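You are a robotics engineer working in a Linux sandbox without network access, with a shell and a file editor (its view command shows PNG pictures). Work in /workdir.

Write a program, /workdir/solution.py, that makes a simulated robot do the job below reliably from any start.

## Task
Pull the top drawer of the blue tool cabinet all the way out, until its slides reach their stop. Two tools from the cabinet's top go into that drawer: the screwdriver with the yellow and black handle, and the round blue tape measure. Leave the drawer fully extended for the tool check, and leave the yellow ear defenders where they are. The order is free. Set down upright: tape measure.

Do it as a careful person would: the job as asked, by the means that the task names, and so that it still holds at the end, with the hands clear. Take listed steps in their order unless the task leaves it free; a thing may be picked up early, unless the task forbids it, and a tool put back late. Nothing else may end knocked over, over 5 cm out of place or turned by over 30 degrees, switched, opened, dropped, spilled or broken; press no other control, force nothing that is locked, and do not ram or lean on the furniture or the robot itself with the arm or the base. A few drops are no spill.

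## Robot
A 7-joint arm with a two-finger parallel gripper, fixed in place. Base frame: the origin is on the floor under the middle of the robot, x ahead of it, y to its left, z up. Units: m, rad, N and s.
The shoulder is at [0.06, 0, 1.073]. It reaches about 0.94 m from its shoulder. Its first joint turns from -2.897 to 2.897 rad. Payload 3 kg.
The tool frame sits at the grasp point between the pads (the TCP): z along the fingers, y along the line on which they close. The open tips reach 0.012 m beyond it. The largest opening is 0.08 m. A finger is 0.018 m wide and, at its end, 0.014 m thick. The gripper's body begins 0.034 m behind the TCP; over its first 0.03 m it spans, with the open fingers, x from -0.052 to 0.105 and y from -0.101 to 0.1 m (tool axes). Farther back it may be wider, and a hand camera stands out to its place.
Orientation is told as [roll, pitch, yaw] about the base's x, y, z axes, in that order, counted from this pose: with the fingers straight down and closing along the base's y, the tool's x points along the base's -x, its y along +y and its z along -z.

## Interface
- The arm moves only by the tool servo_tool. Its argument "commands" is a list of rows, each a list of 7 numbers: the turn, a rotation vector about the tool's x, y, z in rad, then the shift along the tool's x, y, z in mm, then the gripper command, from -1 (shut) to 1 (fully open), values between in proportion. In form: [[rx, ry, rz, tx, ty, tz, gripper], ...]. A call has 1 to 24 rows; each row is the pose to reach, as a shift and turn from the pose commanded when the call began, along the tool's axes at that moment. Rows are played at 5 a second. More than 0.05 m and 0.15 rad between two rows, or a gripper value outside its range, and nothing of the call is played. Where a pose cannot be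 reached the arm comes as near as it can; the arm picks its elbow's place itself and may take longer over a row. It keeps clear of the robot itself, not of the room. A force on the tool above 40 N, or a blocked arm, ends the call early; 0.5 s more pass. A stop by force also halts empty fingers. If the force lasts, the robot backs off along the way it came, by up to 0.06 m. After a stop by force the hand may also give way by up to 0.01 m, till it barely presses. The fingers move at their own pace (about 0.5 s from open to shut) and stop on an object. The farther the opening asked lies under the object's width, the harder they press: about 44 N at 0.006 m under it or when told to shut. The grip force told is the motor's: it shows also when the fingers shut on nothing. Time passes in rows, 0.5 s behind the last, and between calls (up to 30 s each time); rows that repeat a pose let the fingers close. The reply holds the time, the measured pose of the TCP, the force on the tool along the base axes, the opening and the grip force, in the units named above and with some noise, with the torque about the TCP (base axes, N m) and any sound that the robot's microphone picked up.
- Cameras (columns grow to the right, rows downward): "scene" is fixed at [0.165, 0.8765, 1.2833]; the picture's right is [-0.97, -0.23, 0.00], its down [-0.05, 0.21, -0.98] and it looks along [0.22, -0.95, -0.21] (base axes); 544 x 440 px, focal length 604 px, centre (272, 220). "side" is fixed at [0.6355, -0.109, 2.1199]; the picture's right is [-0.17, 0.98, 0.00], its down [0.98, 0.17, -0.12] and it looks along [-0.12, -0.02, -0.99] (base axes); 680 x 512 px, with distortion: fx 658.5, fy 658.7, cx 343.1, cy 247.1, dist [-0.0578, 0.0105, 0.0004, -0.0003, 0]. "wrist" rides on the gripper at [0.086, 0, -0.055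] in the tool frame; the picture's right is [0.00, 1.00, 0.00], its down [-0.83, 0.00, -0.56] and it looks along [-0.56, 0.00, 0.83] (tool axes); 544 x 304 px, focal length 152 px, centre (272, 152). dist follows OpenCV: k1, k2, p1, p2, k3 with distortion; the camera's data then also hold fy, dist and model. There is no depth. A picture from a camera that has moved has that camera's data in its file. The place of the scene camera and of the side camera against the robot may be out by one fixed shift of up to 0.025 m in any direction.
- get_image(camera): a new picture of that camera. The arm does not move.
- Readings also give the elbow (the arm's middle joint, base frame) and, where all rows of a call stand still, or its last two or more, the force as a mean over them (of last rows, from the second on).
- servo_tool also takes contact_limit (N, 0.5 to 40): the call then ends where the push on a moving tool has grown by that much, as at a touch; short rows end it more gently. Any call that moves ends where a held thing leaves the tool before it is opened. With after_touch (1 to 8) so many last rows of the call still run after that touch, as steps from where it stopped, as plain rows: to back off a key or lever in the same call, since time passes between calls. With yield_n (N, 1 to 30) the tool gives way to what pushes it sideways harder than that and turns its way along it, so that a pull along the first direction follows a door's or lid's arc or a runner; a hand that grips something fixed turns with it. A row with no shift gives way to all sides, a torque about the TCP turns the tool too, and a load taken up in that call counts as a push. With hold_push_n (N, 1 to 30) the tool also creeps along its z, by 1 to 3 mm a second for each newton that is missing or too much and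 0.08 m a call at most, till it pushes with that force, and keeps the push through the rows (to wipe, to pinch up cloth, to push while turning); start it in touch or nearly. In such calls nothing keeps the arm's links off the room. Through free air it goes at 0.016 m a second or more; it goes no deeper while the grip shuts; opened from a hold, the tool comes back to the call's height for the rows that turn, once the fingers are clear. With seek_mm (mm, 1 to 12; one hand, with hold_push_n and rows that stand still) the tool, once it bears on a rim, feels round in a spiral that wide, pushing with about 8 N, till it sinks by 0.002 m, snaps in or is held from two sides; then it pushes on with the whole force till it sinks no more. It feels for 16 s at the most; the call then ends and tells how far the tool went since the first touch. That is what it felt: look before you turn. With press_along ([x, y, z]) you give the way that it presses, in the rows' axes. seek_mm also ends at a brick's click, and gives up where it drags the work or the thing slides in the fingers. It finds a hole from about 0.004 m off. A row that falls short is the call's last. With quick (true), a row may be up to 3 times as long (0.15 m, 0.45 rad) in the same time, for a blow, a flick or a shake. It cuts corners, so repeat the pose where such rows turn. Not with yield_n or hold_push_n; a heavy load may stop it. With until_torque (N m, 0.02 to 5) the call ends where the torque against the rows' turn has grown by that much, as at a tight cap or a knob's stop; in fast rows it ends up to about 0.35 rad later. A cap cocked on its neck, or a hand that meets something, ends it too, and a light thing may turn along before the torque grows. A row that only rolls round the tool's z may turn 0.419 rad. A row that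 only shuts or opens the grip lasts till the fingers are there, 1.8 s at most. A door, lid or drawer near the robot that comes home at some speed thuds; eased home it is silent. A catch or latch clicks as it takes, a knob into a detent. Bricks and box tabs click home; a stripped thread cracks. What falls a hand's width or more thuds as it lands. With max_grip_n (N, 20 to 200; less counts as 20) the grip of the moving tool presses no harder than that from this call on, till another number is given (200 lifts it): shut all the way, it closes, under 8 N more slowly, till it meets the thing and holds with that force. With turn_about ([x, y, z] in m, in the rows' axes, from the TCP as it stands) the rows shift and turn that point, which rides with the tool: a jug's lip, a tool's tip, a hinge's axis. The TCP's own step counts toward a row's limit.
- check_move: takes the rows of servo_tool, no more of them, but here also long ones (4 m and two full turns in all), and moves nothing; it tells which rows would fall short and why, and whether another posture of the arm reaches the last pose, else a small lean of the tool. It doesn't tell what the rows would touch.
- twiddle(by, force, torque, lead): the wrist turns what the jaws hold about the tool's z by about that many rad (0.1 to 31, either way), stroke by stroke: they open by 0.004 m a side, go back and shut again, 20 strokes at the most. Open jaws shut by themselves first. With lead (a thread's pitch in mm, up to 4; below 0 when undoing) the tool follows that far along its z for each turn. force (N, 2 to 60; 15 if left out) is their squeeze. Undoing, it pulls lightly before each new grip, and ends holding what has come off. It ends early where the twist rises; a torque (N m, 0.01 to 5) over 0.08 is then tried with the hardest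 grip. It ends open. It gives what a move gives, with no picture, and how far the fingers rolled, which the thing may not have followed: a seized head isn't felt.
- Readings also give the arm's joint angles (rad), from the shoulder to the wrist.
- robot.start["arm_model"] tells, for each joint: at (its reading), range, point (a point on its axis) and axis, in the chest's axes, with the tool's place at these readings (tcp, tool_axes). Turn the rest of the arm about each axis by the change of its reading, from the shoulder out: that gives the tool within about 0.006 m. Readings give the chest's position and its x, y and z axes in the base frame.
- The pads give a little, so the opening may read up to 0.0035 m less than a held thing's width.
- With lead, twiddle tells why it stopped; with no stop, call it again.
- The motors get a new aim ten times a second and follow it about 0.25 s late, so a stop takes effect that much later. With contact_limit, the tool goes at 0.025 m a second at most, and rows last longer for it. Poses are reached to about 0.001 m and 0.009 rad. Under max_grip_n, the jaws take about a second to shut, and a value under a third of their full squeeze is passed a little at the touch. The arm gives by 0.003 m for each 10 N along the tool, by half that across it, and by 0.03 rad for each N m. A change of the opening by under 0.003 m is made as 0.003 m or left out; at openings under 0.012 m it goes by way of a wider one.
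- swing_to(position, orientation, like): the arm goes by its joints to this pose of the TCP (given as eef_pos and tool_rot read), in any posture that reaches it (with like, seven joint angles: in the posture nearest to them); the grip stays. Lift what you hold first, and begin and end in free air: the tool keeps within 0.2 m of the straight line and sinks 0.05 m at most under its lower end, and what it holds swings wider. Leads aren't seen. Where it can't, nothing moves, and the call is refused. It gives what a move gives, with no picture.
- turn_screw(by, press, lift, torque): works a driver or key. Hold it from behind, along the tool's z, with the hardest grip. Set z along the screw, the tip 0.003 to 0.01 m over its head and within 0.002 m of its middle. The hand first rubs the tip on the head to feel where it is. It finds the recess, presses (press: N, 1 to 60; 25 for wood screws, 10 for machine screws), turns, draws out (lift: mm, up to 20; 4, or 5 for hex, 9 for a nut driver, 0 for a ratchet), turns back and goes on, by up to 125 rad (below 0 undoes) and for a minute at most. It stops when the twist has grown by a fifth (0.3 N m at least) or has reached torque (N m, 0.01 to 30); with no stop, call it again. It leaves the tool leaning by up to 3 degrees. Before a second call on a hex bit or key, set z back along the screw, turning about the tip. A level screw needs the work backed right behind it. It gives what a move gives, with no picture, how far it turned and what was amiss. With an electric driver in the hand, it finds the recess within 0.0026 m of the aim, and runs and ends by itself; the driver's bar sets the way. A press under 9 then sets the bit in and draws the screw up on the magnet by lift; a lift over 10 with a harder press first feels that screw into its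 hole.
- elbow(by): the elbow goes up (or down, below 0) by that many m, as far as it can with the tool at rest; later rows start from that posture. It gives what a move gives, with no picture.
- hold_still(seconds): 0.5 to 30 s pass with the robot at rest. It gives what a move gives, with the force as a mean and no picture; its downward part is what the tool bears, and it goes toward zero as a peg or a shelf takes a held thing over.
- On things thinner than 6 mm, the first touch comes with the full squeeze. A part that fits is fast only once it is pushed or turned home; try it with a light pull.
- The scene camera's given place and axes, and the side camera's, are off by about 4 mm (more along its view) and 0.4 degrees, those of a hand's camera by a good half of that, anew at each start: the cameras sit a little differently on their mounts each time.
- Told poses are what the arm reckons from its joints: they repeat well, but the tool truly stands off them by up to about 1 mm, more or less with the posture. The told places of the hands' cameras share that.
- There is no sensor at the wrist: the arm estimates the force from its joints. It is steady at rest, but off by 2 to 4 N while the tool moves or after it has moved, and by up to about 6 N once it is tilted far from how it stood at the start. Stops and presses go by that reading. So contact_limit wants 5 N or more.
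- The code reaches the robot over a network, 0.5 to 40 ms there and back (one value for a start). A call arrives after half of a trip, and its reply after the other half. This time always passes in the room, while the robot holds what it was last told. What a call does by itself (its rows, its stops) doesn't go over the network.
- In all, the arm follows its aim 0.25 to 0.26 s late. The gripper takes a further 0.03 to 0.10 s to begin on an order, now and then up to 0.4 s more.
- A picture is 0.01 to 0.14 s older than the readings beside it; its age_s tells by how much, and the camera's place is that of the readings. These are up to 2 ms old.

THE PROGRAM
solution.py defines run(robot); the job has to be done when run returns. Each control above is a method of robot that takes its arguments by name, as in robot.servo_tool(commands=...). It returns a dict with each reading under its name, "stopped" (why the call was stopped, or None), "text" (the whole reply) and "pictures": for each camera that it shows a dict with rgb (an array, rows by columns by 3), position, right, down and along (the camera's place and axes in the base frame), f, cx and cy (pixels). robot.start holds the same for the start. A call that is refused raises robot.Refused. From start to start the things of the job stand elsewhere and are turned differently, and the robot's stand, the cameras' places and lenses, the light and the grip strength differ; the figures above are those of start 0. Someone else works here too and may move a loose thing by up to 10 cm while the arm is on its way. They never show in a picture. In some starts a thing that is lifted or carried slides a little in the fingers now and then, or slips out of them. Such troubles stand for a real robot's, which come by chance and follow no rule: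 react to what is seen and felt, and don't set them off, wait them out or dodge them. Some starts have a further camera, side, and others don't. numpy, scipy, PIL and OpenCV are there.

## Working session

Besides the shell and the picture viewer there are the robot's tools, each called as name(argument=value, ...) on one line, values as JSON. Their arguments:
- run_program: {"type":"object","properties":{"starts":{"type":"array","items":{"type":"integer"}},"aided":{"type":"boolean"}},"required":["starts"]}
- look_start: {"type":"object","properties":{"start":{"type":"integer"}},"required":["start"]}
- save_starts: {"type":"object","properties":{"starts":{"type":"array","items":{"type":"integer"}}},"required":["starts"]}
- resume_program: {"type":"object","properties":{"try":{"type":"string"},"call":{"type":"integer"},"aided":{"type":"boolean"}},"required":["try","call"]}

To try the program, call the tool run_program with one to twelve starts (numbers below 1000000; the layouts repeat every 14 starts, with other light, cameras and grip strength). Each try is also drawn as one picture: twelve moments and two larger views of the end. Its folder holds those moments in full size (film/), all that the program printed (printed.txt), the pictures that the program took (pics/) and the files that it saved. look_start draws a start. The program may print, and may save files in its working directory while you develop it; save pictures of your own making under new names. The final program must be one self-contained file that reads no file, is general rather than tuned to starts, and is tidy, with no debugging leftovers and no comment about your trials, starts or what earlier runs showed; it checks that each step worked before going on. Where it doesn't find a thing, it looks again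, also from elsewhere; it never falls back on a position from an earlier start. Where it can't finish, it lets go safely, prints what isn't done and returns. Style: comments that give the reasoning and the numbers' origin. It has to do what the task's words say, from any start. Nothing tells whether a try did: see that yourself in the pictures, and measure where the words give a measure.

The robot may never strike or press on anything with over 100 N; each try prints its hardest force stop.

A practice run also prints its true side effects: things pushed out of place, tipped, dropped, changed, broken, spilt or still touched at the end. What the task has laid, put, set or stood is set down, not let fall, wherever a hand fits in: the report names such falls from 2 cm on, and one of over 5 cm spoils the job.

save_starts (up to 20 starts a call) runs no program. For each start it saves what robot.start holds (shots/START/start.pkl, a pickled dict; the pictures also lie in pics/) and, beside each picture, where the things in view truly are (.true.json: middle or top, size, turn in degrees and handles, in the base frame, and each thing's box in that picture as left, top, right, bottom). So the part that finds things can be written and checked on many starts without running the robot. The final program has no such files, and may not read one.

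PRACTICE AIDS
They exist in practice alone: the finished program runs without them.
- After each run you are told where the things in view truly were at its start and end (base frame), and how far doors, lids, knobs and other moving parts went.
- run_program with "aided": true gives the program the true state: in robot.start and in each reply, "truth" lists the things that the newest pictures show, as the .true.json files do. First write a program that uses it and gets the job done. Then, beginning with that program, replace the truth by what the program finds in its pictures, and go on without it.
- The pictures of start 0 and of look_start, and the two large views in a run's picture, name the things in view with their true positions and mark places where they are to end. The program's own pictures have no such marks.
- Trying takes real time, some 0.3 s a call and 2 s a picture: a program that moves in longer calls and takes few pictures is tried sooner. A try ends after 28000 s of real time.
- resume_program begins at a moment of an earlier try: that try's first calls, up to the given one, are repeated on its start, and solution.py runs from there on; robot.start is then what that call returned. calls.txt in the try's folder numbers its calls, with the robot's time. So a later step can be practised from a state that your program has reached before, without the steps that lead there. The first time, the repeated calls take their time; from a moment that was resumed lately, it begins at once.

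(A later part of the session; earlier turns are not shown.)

```bash
cd /workdir && ls -la . src dev && cat src/10_head.py src/20_see.py
```

```text
.:
total 44
drwxr-xr-x  8 agent agent 4096 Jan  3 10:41 .
drwxr-xr-x 22 root  root  4096 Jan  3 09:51 ..
drwxr-xr-x  2 agent agent 4096 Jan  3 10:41 dev
drwxr-xr-x  2 agent agent 4096 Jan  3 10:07 pics
drwxr-xr-x 13 agent agent 4096 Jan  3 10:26 runs
drwxr-xr-x 22 agent agent 4096 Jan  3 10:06 shots
-rw-r--r--  1 agent agent 5996 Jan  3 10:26 solution.py
drwxr-xr-x  2 agent agent 4096 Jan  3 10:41 src
drwxr-xr-x  3 agent agent 4096 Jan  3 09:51 start0
-rw-r--r--  1 agent agent  568 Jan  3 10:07 summ.py

dev:
total 32
drwxr-xr-x 2 agent agent 4096 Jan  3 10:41 .
drwxr-xr-x 8 agent agent 4096 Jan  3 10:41 ..
-rw-r--r-- 1 agent agent 2500 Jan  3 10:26 base.py
-rw-r--r-- 1 agent agent 1003 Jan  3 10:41 ev.py
-rw-r--r-- 1 agent agent 1396 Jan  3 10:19 kin_test.py
-rw-r--r-- 1 agent agent  672 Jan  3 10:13 mont.py
-rw-r--r-- 1 agent agent 1431 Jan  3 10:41 t1.py
-rw-r--r-- 1 agent agent  641 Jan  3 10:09 tri.py

src:
total 28
drwxr-xr-x 2 agent agent  4096 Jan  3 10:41 .
drwxr-xr-x 8 agent agent  4096 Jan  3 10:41 ..
-rw-r--r-- 1 agent agent  3723 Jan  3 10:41 10_head.py
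-rw-r--r-- 1 agent agent 15419 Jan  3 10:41 20_see.py
"""Pull the top drawer of the blue tool cabinet out to its stop and set the tape
measure (upright) and the yellow screwdriver down in it.

Only the wrist camera is used: it is there at every start and is the best placed.
The cabinet is found by its blue rim, the loose things by fitting small coloured
models to the pictures. Every movement is rehearsed on a model of the arm and of
the cabinet first, and whatever comes near a surface goes slowly and by touch.
All lengths are in metres, all angles in radians.
"""
import itertools
from collections import namedtuple

import cv2
import numpy as np
from scipy.spatial.transform import Rotation

X, Y, Z = np.eye(3)

# The cabinet, measured by touch and by triangulation. Its own frame has the origin
# on the floor under the middle of the front face; u points out of the front, the
# way that the drawer opens, and v along the front.
WIDTH, DEPTH, RIM = 0.680, 0.460, 0.008
MAT_Z, RIM_Z = 0.960, 0.970
# The drawer. Its pull is an L-shaped strip, a flat plate with a lip hanging down.
TRAVEL = 0.375                       # what the slides allow; the stop itself is felt
FLOOR_Z, WALL_Z, FRONT_Z = 0.852, 0.912, 0.931
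INSIDE_V, FRONT_V, FRONT_THICK = 0.300, 0.310, 0.018
PULL_V, PULL_OUT = 0.293, 0.034      # half the pull's length; how far it stands out
LIP_Z, LIP_HEIGHT = 0.916, 0.024     # the lip's middle, and what the jaws read on it

FULL_OPENING = 0.080


class Setback(Exception):
    """A step did not work out; the caller looks again and has another go."""


# ---------------------------------------------------------------- poses (4 x 4)

def pose(position=(0, 0, 0), turn=(0, 0, 0)):
    """Poses from positions and rotation vectors; both may be stacked."""
    position, turn = np.broadcast_arrays(np.asarray(position, float), np.asarray(turn, float))
    result = np.zeros(position.shape[:-1] + (4, 4))
    rotations = Rotation.from_rotvec(turn.reshape(-1, 3).copy()).as_matrix()
    result[..., :3, :3] = rotations.reshape(position.shape[:-1] + (3, 3))
    result[..., :3, 3] = position
    result[..., 3, 3] = 1
    return result


def tool_pose(position, z_axis, x_axis):
    """The pose with the fingers along z_axis and the camera on the side of x_axis."""
    result = pose(position)
    result[:3, :3] = np.column_stack([x_axis, np.cross(z_axis, x_axis), z_axis])
    return result


def shifted(poses, offset):
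    """The same poses, moved by an offset along the base's axes."""
    return poses + pose(offset) - np.eye(4)


def turned(poses, turn):
    """The same poses, turned on the spot about the base's axes."""
    result = pose(turn=turn) @ poses
    result[..., :3, 3] = poses[..., :3, 3]
    return result


def turn_of(rotations):
    return Rotation.from_matrix(rotations.reshape(-1, 3, 3)).as_rotvec().reshape(rotations.shape[:-1])


def difference(start, end):
    """The shift and the turn, along the base's axes, that lead from start to end."""
    return (end[..., :3, 3] - start[..., :3, 3],
            turn_of(end[..., :3, :3] @ np.swapaxes(start[..., :3, :3], -1, -2)))


def between(start, end, share):
    shift, turn = difference(start, end)
    return shifted(turned(start, share * turn), share * shift)


def apply(poses, points):
    """Points (n, 3) carried by each of the poses: (..., n, 3)."""
    return points @ np.swapaxes(poses[..., :3, :3], -1, -2) + poses[..., None, :3, 3]


def length(vectors):
    return np.linalg.norm(vectors, axis=-1)


def lattice(*axes):
    """All combinations of the given values, one row each."""
    return np.stack(np.meshgrid(*axes, indexing="ij"), -1).reshape(-1, len(axes)).astype(float)


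def ramp(values, zero, one):
    return np.clip((values - zero) / (one - zero), 0, 1)


# ---------------------------------------------------------------- pictures

BLUE, BROWN, YELLOW, ODD, DARK, GREY, PALE, ANY = range(8)


def finger_corners(opening, side):
    """Corners of one finger in the tool frame: 14 mm thick at the tip, 27 at the root."""
    return np.array([[x * half, side * (opening / 2 + y * thick), z]
                     for z, half, thick in ((0.0125, 0.009, 0.014), (-0.040, 0.011, 0.027))
                     for x in (-1, 1) for y in (0, 1)])


class View:
    """A wrist picture as evidence per colour class: 1 for, -1 against, 0 not seen."""

    def __init__(self, picture, tool, opening):
        self.origin = np.asarray(picture["position"], float)
        self.axes = np.array([picture["right"], picture["down"], picture["along"]], float)
        self.focal = np.array([picture["f"], picture.get("fy", picture["f"])])
        self.centre = np.array([picture["cx"], picture["cy"]]) - 0.5
        rgb = np.ascontiguousarray(picture["rgb"])
        if "dist" in picture:
            matrix = np.eye(3)
            matrix[:2, :2], matrix[:2, 2] = np.diag(self.focal), self.centre
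            rgb = cv2.undistort(rgb, matrix, np.array(picture["dist"], float))
        self.evidence = 2 * self._classes(rgb) - 1
        self.evidence[..., ANY] = 0
        self.evidence[self._hidden(rgb.shape[:2], tool, opening)] = 0

    @staticmethod
    def _classes(rgb):
        # Logarithms of colour ratios do not depend on the brightness. Counted from the
        # grey mat, log(red / blue) is about 0.2 on the tools' brown-black rubber, over
        # 0.7 on yellow and orange, and under -0.5 on the blue paint and plastic.
        smooth = cv2.GaussianBlur(rgb.astype(np.float32), (0, 0), 0.7) + 6
        red, green, blue = np.moveaxis(np.log(smooth), -1, 0)
        warm, greenish, light = red - blue, green - (red + blue) / 2, smooth.mean(-1)
        mat = (abs(warm) < 0.2) & (abs(greenish) < 0.08) & (light < 110)
        level = np.median(light)
        if mat.any():
            warm, greenish = warm - np.median(warm[mat]), greenish - np.median(greenish[mat])
            level = np.median(light[mat])
        around = cv2.medianBlur(np.clip(light, 1, 255).astype(np.uint8), 15)
        strong = ramp(warm, 0.40, 0.65)
        not_green = ramp(greenish, 0.13, 0.07)
        classes = np.zeros(warm.shape + (ANY + 1,), np.float32)
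        classes[..., BLUE] = ramp(-warm, 0.10, 0.40) * ramp(-warm / 2 - greenish, 0.0, 0.12)
        classes[..., BROWN] = ramp(warm, 0.05, 0.14) * (1 - strong)
        # Red exceeds green by about a fifth on yellow and by over half on orange.
        classes[..., YELLOW] = strong * ramp(red - green, 0.42, 0.30)
        classes[..., ODD] = ramp(abs(np.log(light / around)), 0.10, 0.35)
        classes[..., DARK] = ramp(light / level, 0.85, 0.55)
        classes[..., GREY] = ramp(abs(warm), 0.22, 0.10) * not_green
        classes[..., PALE] = ramp(light / level, 1.2, 1.7) * ramp(abs(warm), 0.30, 0.15)
        return classes

    def _hidden(self, size, tool, opening):
        """The pixels behind the fingers and the gripper's body, and the border."""
        hidden = np.ones(size, np.uint8)
        hidden[1:-1, 1:-1] = 0
        body = lattice([-0.03, 0.03], [-0.1, 0.1], [-0.036, -0.05])
        for corners in (finger_corners(opening, -1), finger_corners(opening, 1), body):
            pixels = self.project(apply(tool, corners))[0]
            cv2.fillConvexPoly(hidden, cv2.convexHull(pixels.round().astype(np.int32)), 1)
        return cv2.dilate(hidden, np.ones((3, 3), np.uint8)) > 0

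    def project(self, points):
        local = (points - self.origin) @ self.axes.T
        depth = local[..., 2]
        return local[..., :2] / np.maximum(depth, 1e-3)[..., None] * self.focal + self.centre, depth

    def read(self, points, colour):
        """The evidence for a colour (one, or one per point) where the points appear."""
        pixels, depth = self.project(points)
        rows, columns, _ = self.evidence.shape
        x = np.clip(pixels[..., 0], 0, columns - 1.001)
        y = np.clip(pixels[..., 1], 0, rows - 1.001)
        i, j = y.astype(int), x.astype(int)
        y, x, seen = y - i, x - j, self.evidence
        upper = seen[i, j, colour] * (1 - x) + seen[i, j + 1, colour] * x
        lower = seen[i + 1, j, colour] * (1 - x) + seen[i + 1, j + 1, colour] * x
        return (upper * (1 - y) + lower * y) * (depth > 0.01)


# ---------------------------------------------------------------- the loose things

Surface = namedtuple("Surface", "points normals colours")


class Shape:
    """A thing as coloured surface points, coarse for searching and fine for fitting.

    solid(x, y, z) gives the distance to the surface (below 0 inside) and the colour;
    rests lists how the thing can lie, as poses over a floor at height 0.
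    """

    def __init__(self, name, solid, low, high, spacing, rests):
        self.name, self.rests = name, np.array(rests)
        self.fine, self.coarse = (self._sample(solid, low, high, s) for s in (spacing, 2.4 * spacing))

    @staticmethod
    def _sample(solid, low, high, spacing):
        # A lattice set askew spreads the points evenly over flat faces and their edges.
        middle, reach = np.add(low, high) / 2, length(np.subtract(high, low)) / 2
        grid = apply(pose(middle, (0.4, 0.7, 0.2)), lattice(*[np.arange(-reach, reach, spacing)] * 3))
        grid = grid[abs(solid(*grid.T)[0]) < spacing / 2]
        slope = np.stack([solid(*(grid + d).T)[0] - solid(*(grid - d).T)[0] for d in 3e-4 * np.eye(3)], -1)
        normals = slope / np.maximum(length(slope), 1e-9)[:, None]
        points = grid - solid(*grid.T)[0][:, None] * normals
        return Surface(points, normals, solid(*points.T)[1])


def tape_solid(x, y, z):
    """A D-shaped case with a blue disc on each face and a blue lock button on top.

    The origin is the discs' centre. A belt clip covers part of one disc and a
    label part of the other.
    """
    radius = np.hypot(x, z)
    outline = np.where(z > 0, radius - 0.034, np.maximum(abs(x) - 0.034, -z - 0.0335))
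    case = np.maximum(outline, abs(y) - 0.016)
    button = np.sqrt((x - 0.0165) ** 2 + y ** 2 + (z - 0.0235) ** 2) - 0.0105
    disc = (radius < 0.026) & (abs(y) > 0.012)
    covered = np.where(y > 0, abs(x) < 0.011, (abs(x) < 0.020) & (abs(z) < 0.012))
    colour = np.select([disc & covered, disc | (button < case)], [ANY, BLUE], BROWN)
    return np.minimum(case, button), colour


def screwdriver_solid(x, y, z):
    """Yellow butt, dark grip, yellow collar, steel shaft; the origin is mid-grip."""
    radius = np.interp(x, [-0.047, -0.040, -0.030, 0.0, 0.020, 0.032, 0.045, 0.058],
                       [0.008, 0.014, 0.0165, 0.0165, 0.0145, 0.012, 0.013, 0.011])
    handle = np.maximum(np.hypot(y, z) - radius, abs(x - 0.0055) - 0.0525)
    shaft = np.maximum(np.hypot(y, z) - 0.003, abs(x - 0.11) - 0.057)
    return np.minimum(handle, shaft), np.select([x > 0.059, abs(x) < 0.0315], [ODD, BROWN], YELLOW)


def defenders_solid(x, y, z):
    """Two yellow cups, cushion to cushion, and the dark headband lying beside them."""
    cups = (np.sqrt(((abs(x) - 0.026) / 0.037) ** 2 + (y / 0.050) ** 2 + (z / 0.041) ** 2) - 1) * 0.04
    band = np.maximum.reduce([abs(np.hypot(x, y - 0.088) - 0.050) - 0.006, abs(z + 0.022) - 0.018, 0.07 - y])
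    return np.minimum(cups, band), np.select([band < cups, abs(x) > 0.027], [DARK, YELLOW], ANY)


# The tape measure's first rest is upright; after a fall it may lie on a face or an end.
TAPE = Shape("tape measure", tape_solid, (-0.04, -0.02, -0.04), (0.04, 0.02, 0.04), 0.003,
             [pose(0.0335 * Z)] + [pose(height * Z, sign * np.pi / 2 * axis)
                                   for height, axis in ((0.0165, X), (0.034, Y)) for sign in (1, -1)])
SCREWDRIVER = Shape("screwdriver", screwdriver_solid, (-0.05, -0.02, -0.02), (0.17, 0.02, 0.02), 0.0028,
                    [pose(0.0155 * Z)])
DEFENDERS = Shape("ear defenders", defenders_solid, (-0.07, -0.06, -0.05), (0.07, 0.15, 0.05), 0.007,
                  [pose(0.041 * Z)])

Sighting = namedtuple("Sighting", "pose match")


def agreement(surface, poses, views):
    """Per view and pose: the evidence summed over the thing's image, and that image's size."""
    points = apply(poses, surface.points)
    normals = surface.normals @ np.swapaxes(poses[..., :3, :3], -1, -2)
    sums, sizes = [], []
    for view in views:
        rays = view.origin - points
        area = np.maximum((normals * rays).sum(-1), 0) / length(rays) ** 3 * (surface.colours != ANY)
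        sums.append((area * view.read(points, surface.colours)).sum(-1))
        sizes.append(area.sum(-1))
    return np.array(sums), np.array(sizes)


def fit(shape, start, views, shifts=(X, Y), turns=(Z,), step=0.005):
    """Climb from a first guess to the pose that covers the most agreeing pixels.

    The match runs from -1 to 1; what is out of view counts as 0. A turn of 1 rad
    is weighed like a shift of 0.04 m, about the size of the things.
    """
    scale = agreement(shape.fine, start, views)[1][:, None]
    moves = lattice(*[(0, -1, 1)] * (len(shifts) + len(turns)))
    shift, turn = moves[:, :len(shifts)] @ np.array(shifts), moves[:, len(shifts):] @ np.array(turns)
    best = start
    for _ in range(40):
        poses = shifted(turned(best, turn * step / 0.04), shift * step)
        sums, sizes = agreement(shape.fine, poses, views)
        index = np.argmax((sums / scale).sum(0))
        best, match = poses[index], (sums / sizes)[:, index].mean()
        if index == 0:
            step /= 2
            if step < 0.0003:
                break
    return Sighting(best, match)


def search(shape, spots, views):
    """The best fit of a thing that rests on one of the spots (points on a floor)."""
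    guesses = []
    for rest in shape.rests:
        # Only spots that show some colour at the thing's height are worth trying.
        probes = (spots + rest[:3, 3])[:, None] + 0.012 * np.vstack([np.eye(3), -np.eye(3)])
        colours = set(shape.coarse.colours) & {BLUE, BROWN, YELLOW}
        coloured = sum(np.max([view.read(probes, c) for c in colours], 0).mean(-1) for view in views)
        likely = spots[np.argsort(-coloured)[:120]]
        yaws = np.arange(0, 2 * np.pi, np.pi / 8)[:, None] * Z
        poses = (pose(likely[:, None], yaws) @ rest).reshape(-1, 4, 4)
        sums, sizes = agreement(shape.coarse, poses, views)
        scores = (sums / sizes).mean(0)
        for _ in range(3):
            index = np.argmax(scores)
            guesses.append((scores[index], poses[index]))
            shift, turn = difference(poses[index], poses)
            scores[(length(shift) < 0.03) & (length(turn) < 0.8)] = -1
    guesses.sort(key=lambda guess: -guess[0])
    return max((fit(shape, start, views) for _, start in guesses[:6]), key=lambda found: found.match)


# ---------------------------------------------------------------- the cabinet

def guess_cabinet(views, robot_at):
    """Coarse search of a top view for a grey rectangle with a blue outline."""
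    cell, axis = 0.01, np.arange(-1.5, 1.5, 0.01)
    ground = lattice(axis, axis, [RIM_Z]).reshape(len(axis), len(axis), 3)
    blue, grey = (np.clip(sum(view.read(ground, c) for view in views), -1, 1).astype(np.float32)
                  for c in (BLUE, GREY))
    # The rim is narrower than a cell and the yaw is tried in steps, so the blue is widened.
    blue = np.maximum(cv2.dilate(blue, np.ones((3, 3), np.uint8)), -0.3)
    offsets = lattice(*[np.arange(-42, 43) * cell] * 2, [0])
    best = (-np.inf, None)
    for yaw in np.arange(0, np.pi, np.pi / 45):
        u, v, _ = abs(apply(pose(turn=-yaw * Z), offsets)).T
        edge = np.maximum(u - DEPTH / 2, v - WIDTH / 2).reshape(85, 85)
        score = sum(cv2.filter2D(image, -1, (mask / mask.sum()).astype(np.float32))
                    for image, mask in ((blue, abs(edge + RIM / 2) < cell / 2), (grey, edge < -0.02)))
        index = np.unravel_index(np.argmax(score), score.shape)
        if score[index] > best[0]:
            best = (score[index], pose(ground[index] * (1, 1, 0), yaw * Z))
    # Of the two long sides, the front is the one with the pale pull; the robot's side
    # of the cabinet decides where the pictures do not.
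    frames = [best[1] @ pose(turn=flip * Z) @ pose(DEPTH / 2 * X) for flip in (0, np.pi)]
    pull = lattice([PULL_OUT / 2], np.linspace(-0.25, 0.25, 21), [FRONT_Z])
    return max(frames, key=lambda frame: np.sign((robot_at - best[1][:3, 3]) @ frame[:3, 0]) / 2
               + np.mean([view.read(apply(frame, pull), PALE) for view in views]))


def fit_cabinet(frame, views):
    """Fit the frame to the rim's inner edge. Also gives the share of each side that was seen."""
    middle = np.array([-DEPTH / 2, 0, 0])
    sides = [(X, DEPTH / 2, WIDTH / 2), (-X, DEPTH / 2, WIDTH / 2), (Y, WIDTH / 2, DEPTH / 2), (-Y, WIDTH / 2, DEPTH / 2)]
    for reach in (0.035, 0.02, 0.01, 0.006):
        offsets = np.arange(-reach - 0.005, reach + 0.0055, 0.001)
        rows, seen = [], np.zeros((4, 40), bool)
        for view, (number, (outward, distance, half)) in itertools.product(views, enumerate(sides)):
            line = (middle + (distance - RIM) * outward
                    + np.linspace(0.02 - half, half - 0.02, 40)[:, None] * np.cross(Z, outward))
            # From inside the blue reaches down to the mat; from outside the rim's top hides that.
            eye = apply(np.linalg.inv(frame), view.origin[None])[0]
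            line[:, 2] = RIM_Z if (eye - line[0]) @ outward > 0 else MAT_Z
            points = apply(frame, line[:, None] + offsets[:, None] * outward)
            blue, grey = view.read(points, BLUE), view.read(points, GREY)
            windows = np.lib.stride_tricks.sliding_window_view
            rise = windows(blue, 11, axis=1) @ np.r_[-np.ones(5), 0, np.ones(5)] / 10
            rise = rise * (windows(grey, 11, axis=1)[..., 0] > 0)
            good = rise.max(1) > 0.5
            seen[number] |= good
            lever = np.cross(Z, line - middle) @ outward
            equations = np.column_stack([np.tile(outward[:2], (40, 1)), lever, offsets[5 + rise.argmax(1)]])
            rows.append((equations / length(line - eye)[:, None])[good])
        rows = np.vstack(rows)
        weights, step = np.ones(len(rows)), np.zeros(3)
        for _ in range(6):
            # Outliers (things in front of the rim) lose their weight; what is not seen stays put.
            a = rows[:, :3] * weights[:, None]
            step = np.linalg.solve(a.T @ rows[:, :3] + np.diag([0.1, 0.1, 0.01]), a.T @ rows[:, 3])
            weights = 1 / (1 + ((rows[:, :3] @ step - rows[:, 3]) / 0.005) ** 2)
        frame = frame @ pose(middle + (step[0], step[1], 0), step[2] * Z) @ pose(-middle)
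    return frame, seen.mean(1)


def drawer_extension(frame, views):
    """How far the drawer is out: where its blue front ends and its pale pull begins."""
    places = np.arange(-0.03, TRAVEL + 0.06, 0.001)
    points = apply(frame, lattice(places, np.linspace(-0.27, 0.27, 28), [FRONT_Z - 0.002]))
    blue, pale = (sum(view.read(points, c) for view in views).reshape(len(places), -1).mean(1)
                  for c in (BLUE, PALE))
    edge = [blue[i - 6:i].mean() - blue[i:i + 6].mean() + pale[i + 4:i + 28].mean() / 2
            for i in range(10, len(places) - 28)]
    return places[10 + np.argmax(edge)] - 0.0005
```

```bash
cd /workdir && cat dev/base.py dev/ev.py dev/t1.py dev/kin_test.py dev/mont.py; ls runs shots/0 shots/0/pics
```

```text
import numpy as np, pickle, cv2
from scipy.spatial.transform import Rotation as Rot
R0=np.diag([-1.,1,-1])
def rot_of(s): return Rot.from_euler('xyz',s['tool_rot']).as_matrix()@R0
def rpy_of(R): return Rot.from_matrix(R@R0).as_euler('xyz')
def Rz(a): return Rot.from_rotvec([0,0,a]).as_matrix()
class Arm:
    def __init__(s,robot):
        s.r=robot; s.s=robot.start; s.sync(); s.g=1.0; s.log=[]
    def sync(s):
        s.p=np.array(s.s['eef_pos']); s.R=rot_of(s.s)
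    def rows(s,p,R,g,step=0.04,rs=0.13):
        d=s.R.T@(np.array(p)-s.p); w=Rot.from_matrix(s.R.T@R).as_rotvec()
        n=max(1,int(np.ceil(max(np.linalg.norm(d)/step,np.linalg.norm(w)/rs))))
        return [[*(w*k/n),*(d*1000*k/n),g] for k in range(1,n+1)]
    def move(s,p=None,R=None,g=None,step=0.04,rs=0.13,**kw):
        p=s.p if p is None else np.array(p,float); R=s.R if R is None else R; s.g=s.g if g is None else g
        while True:
            rows=s.rows(p,R,s.g,step,rs); part=[[float(x) for x in r] for r in rows[:24]]
            s.s=s.r.servo_tool(commands=part,**kw)
            l=np.array(part[-1]); s.p=s.p+s.R@l[3:6]/1000; s.R=s.R@Rot.from_rotvec(l[:3]).as_matrix()
            err=np.linalg.norm(s.p-s.s['eef_pos'])
            if err>0.004 and not s.s['stopped']: print('move',np.round(s.p,4),'got',s.s['eef_pos'],'F',s.s['force'],'q',s.s['joint angles'],'stop',s.s['stopped'])
            if s.s['stopped'] or err>0.01:
                s.sync(); return False
            if len(rows)<=24: return True
    def pic(s,cam='wrist',tag=''):
        r=s.r.get_image(camera=cam); p=r['pictures'][cam]; s.log.append((tag,cam,p,{k:v for k,v in r.items() if k not in('pictures',cam)}))
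        return p
    def save(s,n='log.pkl'): pickle.dump(s.log,open(n,'wb'))
def truth(s):
    t=s['truth']
    return {x['name']:x for x in (t if isinstance(t,list) else t['things'])}
def tool(zdir,xdir):
    z=np.array(zdir,float); z/=np.linalg.norm(z); x=np.array(xdir,float); x-=z*(x@z); x/=np.linalg.norm(x)
    return np.c_[x,np.cross(z,x),z]
Z=np.array([0,0,1.]); S=np.array([0.06,0,1.073])
def chain(a,poses):
    return [[*map(float,Rot.from_matrix(a.R.T@R).as_rotvec()),*map(float,a.R.T@(p-a.p)*1000),1.0] for p,R in poses]
def look(a,t,h,sw,tag,lean=0.45):
    r=t-S; r[2]=0; r/=np.linalg.norm(r); d=Rz(sw)@r
    p=t-d*(h*lean-0.086)+Z*(h-0.055); rel=p-S; dz=rel[2]+0.207; rel[2]=0; n=np.linalg.norm(rel)
    m=np.clip(n,0.3,np.sqrt(0.69**2-dz**2)+0.088); p=p+rel/n*(m-n)
    a.move(p,tool(-Z,-d),1); a.pic(tag=tag)
import sys,glob,pickle,time,json
sys.path.insert(0,'/workdir/dev')
import numpy as np
G={}
exec(''.join(open(f).read() for f in sorted(glob.glob('/workdir/src/[12]*.py'))),G); globals().update(G)
def view_of(c,opening=0.08):
    ax=np.array([c['right'],c['down'],c['along']]); y=ax[0]; A=np.array([[0,1,0],[-0.827,0,-0.5623],[-0.5623,0,0.827]])
    R=ax.T@A; U,_,V=np.linalg.svd(R); R=U@V; T=np.eye(4); T[:3,:3]=R; T[:3,3]=c['position']-R@[0.085,0,-0.055]
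    return View(c,T,opening)
def true_frame(D):
    u=np.array(D['axis']);u/=np.linalg.norm(u);h=np.array(D['handles'][0])-u*(0.032+D['now']);h[2]=0
    return pose(h,np.arctan2(u[1],u[0])*Z)
def err(F,T):
    d=np.linalg.inv(T)@F; return np.r_[d[:2,3]*1000,np.degrees(np.arctan2(d[1,0],d[0,0]))].round(1)
def spots_of(F,drawer=False):
    s=lattice(np.arange(-DEPTH+0.02,-0.015,0.01),np.arange(-0.32,0.325,0.01),[MAT_Z])
    if drawer: s=np.vstack([s,lattice(np.arange(0,0.345,0.01),np.arange(-0.28,0.285,0.01),[FLOOR_Z])])
    return apply(F,s)
from ev import *
for i in range(20):
    s=pickle.load(open(f'/workdir/shots/{i}/start.pkl','rb')); D=[t for t in json.load(open(f'/workdir/shots/{i}/pics/000_scene.true.json'))['things'] if 'top tool' in t['name']][0]
    t0=time.time(); v=[view_of(s['pictures']['wrist'])]; F=guess_cabinet(v,np.array([0.06,0,0])); F2,seen=fit_cabinet(F,v); T=true_frame(D)
    print(i,err(F,T),err(F2,T),seen.round(2),round(drawer_extension(F2,v),4),round(time.time()-t0,1))
for st in (0,2,3,4,5,6,7):
    L=pickle.load(open(f'/workdir/runs/004_start{st}/log.pkl','rb')); tr={t['name']:t for t in L[1][3]['truth']}; T=true_frame(tr['top tool cabinet drawer'])
    V=[view_of(l[2]) for l in L[:8]]; F,seen=fit_cabinet(guess_cabinet(V[:2],np.array([0.06,0,0])),V[:2]); F3,_=fit_cabinet(F,V[:6])
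    print(st,err(F,T),err(F3,T),seen.round(2),round(drawer_extension(F,V[:2]),4),round(drawer_extension(F,V[6:8]),4))
    for sh,n,vs in ((TAPE,'tape measure',V[2:4]),(SCREWDRIVER,'flat screwdriver',V[4:6]),(DEFENDERS,'ear defenders',V[:2])):
        t0=time.time(); f=search(sh,spots_of(F,1),V[:2]); t1=time.time()-t0; g=fit(sh,f.pose,vs)
        if n in tr:
            t=tr[n]; P=pose(t['handles'][0] if sh is SCREWDRIVER else t['centre'],np.radians(t['yaw'])*Z)
            print('   ',n,err(f.pose,P),round(f.match,2),round(f.pose[2,2],2),'|',err(g.pose,P),round(g.match,2),round(t1,1))
        else: print('   ',n,err(f.pose,T),round(f.match,2))
import sys,re,pickle,numpy as np
sys.path.insert(0,'dev')
from base import *
m=pickle.load(open('shots/1/start.pkl','rb')); C=np.array(m['chest position']); m=m['arm_model']
AT=np.array(m['at']);P=np.array(m['point'])+C;A=np.array(m['axis']);A/=np.linalg.norm(A,axis=1)[:,None];T=np.array(m['tcp'])+C;TA=np.array(m['tool_axes']).T
def fk(q):
    R=np.eye(3);t=np.zeros(3);ps=[];ax=[]
    for i in range(7):
        p=R@P[i]+t;a=R@A[i];ps.append(p);ax.append(a)
        Q=Rot.from_rotvec(a*(q[i]-AT[i])).as_matrix();R=Q@R;t=Q@(t-p)+p
    p=R@T+t;ax=np.array(ax);ps=np.array(ps)
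    return p,R@TA,np.vstack([np.cross(ax,p-ps).T,ax.T]),ps
def sim(q,p1,R1,n=30,W=np.ones(7)):
    p0,R0_,_,_=fk(q);w=Rot.from_matrix(R1@R0_.T).as_rotvec()
    for k in list(range(1,n+1))+[n,n]:
        p=p0+(p1-p0)*k/n;R=Rot.from_rotvec(w*k/n).as_matrix()@R0_
        a,B,J,_=fk(q);e=np.r_[p-a,Rot.from_matrix(R@B.T).as_rotvec()]
        q=q+W*(np.linalg.pinv(J*W)@e)
    return q
if __name__=='__main__':
  L=[]
  for f in ('runs/002_start1/printed.txt','runs/003_start1/printed.txt'):
    q=AT
    for l in open(f):
        if l.startswith('move'):
            g=re.search(r'got (\[.*?\]) (\[.*?\]).* q (\[.*?\])',l);p,r,q1=[np.array(eval(x)) for x in g.groups()]
            R=Rot.from_euler('xyz',r).as_matrix()@R0
            qs=sim(q,p,R); print(np.round(fk(q1)[0]-p,4),np.round(q1-q,2),np.round(qs-q1,2)); q=q1
import sys,cv2,numpy as np
# usage: mont.py cols scale files...
cols=int(sys.argv[1]); s=float(sys.argv[2]); ims=[]
for f in sys.argv[3:]:
    im=cv2.imread(f); im=cv2.resize(im,None,fx=s,fy=s,interpolation=cv2.INTER_CUBIC if s>1 else cv2.INTER_AREA); im=(255*(im/255.)**0.8).astype(np.uint8)
    cv2.putText(im,f.split('/')[-1][:-4],(4,14),0,0.5,(0,0,255),1); ims.append(im)
H=max(i.shape[0] for i in ims); W=max(i.shape[1] for i in ims)
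ims=[cv2.copyMakeBorder(i,0,H-i.shape[0],0,W-i.shape[1],0) for i in ims]
while len(ims)%cols: ims.append(np.zeros_like(ims[0]))
cv2.imwrite('/workdir/pics/z.png',np.vstack([np.hstack(ims[i:i+cols]) for i in range(0,len(ims),cols)]))
runs:
002_start1
003_start1
004_start0
004_start2
004_start3
004_start4
004_start5
004_start6
004_start7
005_start13
006_start5

shots/0:
pics
start.pkl

shots/0/pics:
000_scene.json
000_scene.png
000_scene.true.json
000_side.json
000_side.png
000_side.true.json
000_wrist.json
000_wrist.png
000_wrist.true.json
```

```bash
cd /workdir && ls runs/004_start0 runs/004_start0/pics runs/005_start13/pics && python dev/mont.py 2 1.6 runs/004_start0/pics/*wrist.png && cat shots/0/pics/000_wrist.true.json | head -c 3000; cat solution.py | tail -50
```

```text
runs/004_start0:
calls.txt
film
film.png
log.pkl
pics
printed.txt
solution.py

runs/004_start0/pics:
000_scene.json
000_scene.png
000_side.json
000_side.png
000_wrist.json
000_wrist.png
002_wrist.json
002_wrist.png
004_wrist.json
004_wrist.png
007_wrist.json
007_wrist.png
009_wrist.json
009_wrist.png
012_wrist.json
012_wrist.png
014_wrist.json
014_wrist.png
036_wrist.json
036_wrist.png
038_wrist.json
038_wrist.png
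039_side.json
039_side.png

runs/005_start13/pics:
000_scene.json
000_scene.png
000_side.json
000_side.png
000_wrist.json
000_wrist.png
004_wrist.json
004_wrist.png
006_wrist.json
006_wrist.png
008_wrist.json
008_wrist.png
011_wrist.json
011_wrist.png
013_wrist.json
013_wrist.png
015_wrist.json
015_wrist.png
018_wrist.json
018_wrist.png
021_wrist.json
021_wrist.png
024_wrist.json
024_wrist.png
028_wrist.json
028_wrist.png
032_wrist.json
032_wrist.png
042_wrist.json
042_wrist.png
044_wrist.json
044_wrist.png
046_wrist.json
046_wrist.png
049_wrist.json
049_wrist.png
051_wrist.json
051_wrist.png
053_wrist.json
053_wrist.png
056_wrist.json
056_wrist.png
060_wrist.json
060_wrist.png
062_wrist.json
062_wrist.png
067_wrist.json
067_wrist.png
070_wrist.json
070_wrist.png
{"time_s": 0.0, "things": [{"name": "top tool cabinet drawer", "centre": [0.722, -0.227, 0.872], "handles": [[0.607, -0.112, 0.912]], "moves": "slides", "axis": [-0.71, 0.71, 0.0], "now": 0.0, "shut_open": [0.0, 0.375], "box": [102, 67, 317, 218]}, {"name": "flat screwdriver", "centre": [0.785, -0.404, 0.975], "size": [0.214, 0.034, 0.031], "yaw": -29.0, "tilt": 0, "foot_top_z": [0.96, 0.991], "handles": [[0.732, -0.375, 0.975]], "box": [147, 195, 164, 233]}, {"name": "tape measure", "centre": [0.645, -0.444, 0.993], "size": [0.072, 0.032, 0.067], "yaw": 46.0, "tilt": 1, "foot_top_z": [0.96, 1.027], "box": [79, 171, 133, 209]}]}    return [[*map(float,Rot.from_matrix(a.R.T@R).as_rotvec()),*map(float,a.R.T@(p-a.p)*1000),1.0] for p,R in poses]
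def look(a,t,h,sw,tag,lean=0.45):
    r=t-S; r[2]=0; r/=np.linalg.norm(r); d=Rz(sw)@r
    p=t-d*(h*lean-0.086)+Z*(h-0.055); rel=p-S; dz=rel[2]+0.207; rel[2]=0; n=np.linalg.norm(rel)
    m=np.clip(n,0.3,np.sqrt(0.69**2-dz**2)+0.088); p=p+rel/n*(m-n)
    a.move(p,tool(-Z,-d),1); a.pic(tag=tag)
def run(robot):
    a=Arm(robot); T=truth(robot.start)
    u=np.array([-1.,0,0]); v=np.array([0,-1.,0]); h=np.array(T['top tool cabinet drawer']['handles'][0]); O=h-0.032*u; O[2]=0
    def P(uu,vv,z): return O+uu*u+vv*v+z*Z
    def touch(p,R,g,depth,tag):
        a.move([*a.p[:2],max(a.p[2],p[2])]); a.move([*p[:2],a.p[2]],R,g); a.move(p)
        a.move(p-depth*Z,step=0.002,contact_limit=6); print(tag,'z',a.s['eef_pos'][2],bool(a.s['stopped']),a.s['force'],a.s['wrist_torque']); a.move(p)
    Rv=tool(-Z,v); Ru=tool(-Z,u)
    a.move(P(-0.1,-0.1,1.15),Ru,-1)
    touch(P(-0.1,-0.1,1.0),Ru,-1,0.04,'mat')
    touch(P(-0.004,-0.1,1.0),Ru,-1,0.04,'rim')
    touch(P(-0.1,-0.1,1.0),Ru,0.3,0.04,'mat open')
    a.move(P(-0.03,-0.1,0.977),Ru,-1); a.move(P(0,-0.1,0.977),step=0.002,contact_limit=6); print('rim inner u',(a.s['eef_pos']-O)@u+0.009); a.move(P(-0.03,-0.1,0.98)); a.move(P(-0.03,-0.1,1.02))
    touch(P(0.022,-0.1,1.0),Rv,-1,0.08,'handle top')
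    a.move(P(0.06,-0.1,1.0)); a.move(P(0.06,-0.1,0.922)); a.move(P(0.03,-0.1,0.922),step=0.002,contact_limit=6); print('lip outer u',(a.s['eef_pos']-O)@u-0.014); a.move(P(0.06,-0.1,0.922)); a.move(P(0.06,-0.1,1.1))
    for deg in (30,45,55,65,75):
        t=np.radians(deg); R=tool(-Z*np.cos(t)-u*np.sin(t),Z)   # camera up, pointing inwards
        if deg==30:
            a.move(P(-0.1,-0.05,1.15),Rv); a.move(P(-0.1,-0.05,1.15),tool(-Z,-u+0.05*v))
        touch(P(-0.24,-0.05,1.03),R,-1,0.06,'cam up %d'%deg)
    a.move(P(-0.24,-0.05,1.1)); a.move(P(-0.1,-0.05,1.15),tool(-Z,-u+0.05*v)); a.move(R=Rv); a.move(R=Ru)
    for deg in (20,30,40,50):
        t=np.radians(deg); R=tool(-Z*np.cos(t)-u*np.sin(t),-Z)
        touch(P(-0.2,-0.05,1.04),R,-1,0.07,'cam down %d'%deg)
    for deg in (25,35):
        t=np.radians(deg); R=tool(-Z*np.cos(t)-u*np.sin(t),v)
        a.move(P(-0.2,-0.05,1.1)); touch(P(-0.2,-0.05,1.04),R,-1,0.07,'roll %d'%deg)
    g=P(0.030,-0.22,0.916); Rh=tool(-u,v)
    a.move(a.p+0.1*Z); a.move(g+0.08*u+0.22*Z,Rv,0.5); a.move(g+0.08*u+0.12*Z,Rh)
    from numpy import array
    r=robot.swing_to(position=list(a.p),orientation=list(rpy_of(a.R)),like=[-0.2,0.4,1.3,2.0,-2.0,1.8,0.8]); a.s=r; print('swing',r['joint angles'],r['eef_pos'],r['time_s']); a.sync()
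    a.move(g+0.06*u,Rh); a.move(g,step=0.02); a.move(g=-1); r=robot.hold_still(seconds=0.6); print('GRIP',r['eef_pos'],r['mean force'],r['opening'],r['finger_force'],r['joint angles'])
    a.move(a.p+0.34*u,step=0.015,yield_n=8); a.sync()
    a.move(a.p+0.06*u,step=0.004,contact_limit=12); print(a.s['joint angles'],truth(a.s)['top tool cabinet drawer']['now'])
    for k in range(8):
        a.move(a.p+0.002*u); print(a.s['eef_pos'][0],a.s['force'],a.s['opening'],a.s['stopped'])
        if a.s['stopped']: break
    a.move(g=0.5); a.move(a.p+0.04*u,step=0.02); a.move(a.p+0.14*Z); a.move(P(0.25,-0.2,1.15),Rv,-1)
    print(a.s['joint angles'])
    touch(P(0.2,-0.15,0.9),Ru,-1,0.05,'floor')
    a.move(P(0.2,-0.25,0.9)); a.move(P(0.2,-0.25,0.93)); a.move(P(0.2,-0.25,0.92),Ru); a.move(P(0.2,-0.32,0.92),step=0.003,contact_limit=6); print('wall inner v',(a.s['eef_pos']-O)@v-0.014); a.move(P(0.2,-0.25,0.92)); a.move(P(0.2,-0.25,0.98))
    touch(P(0.2,-0.303,0.97),Ru,-1,0.07,'wall top')
    touch(P(0.366,-0.15,0.97),Ru,-1,0.07,'front top')
    a.move(P(0.33,-0.15,0.97)); a.move(P(0.33,-0.15,0.93)); a.move(P(0.37,-0.15,0.93),step=0.003,contact_limit=6); print('front inner u',(a.s['eef_pos']-O)@u+0.009); a.move(P(0.33,-0.15,0.93)); a.move(P(0.3,-0.15,1.1))
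```

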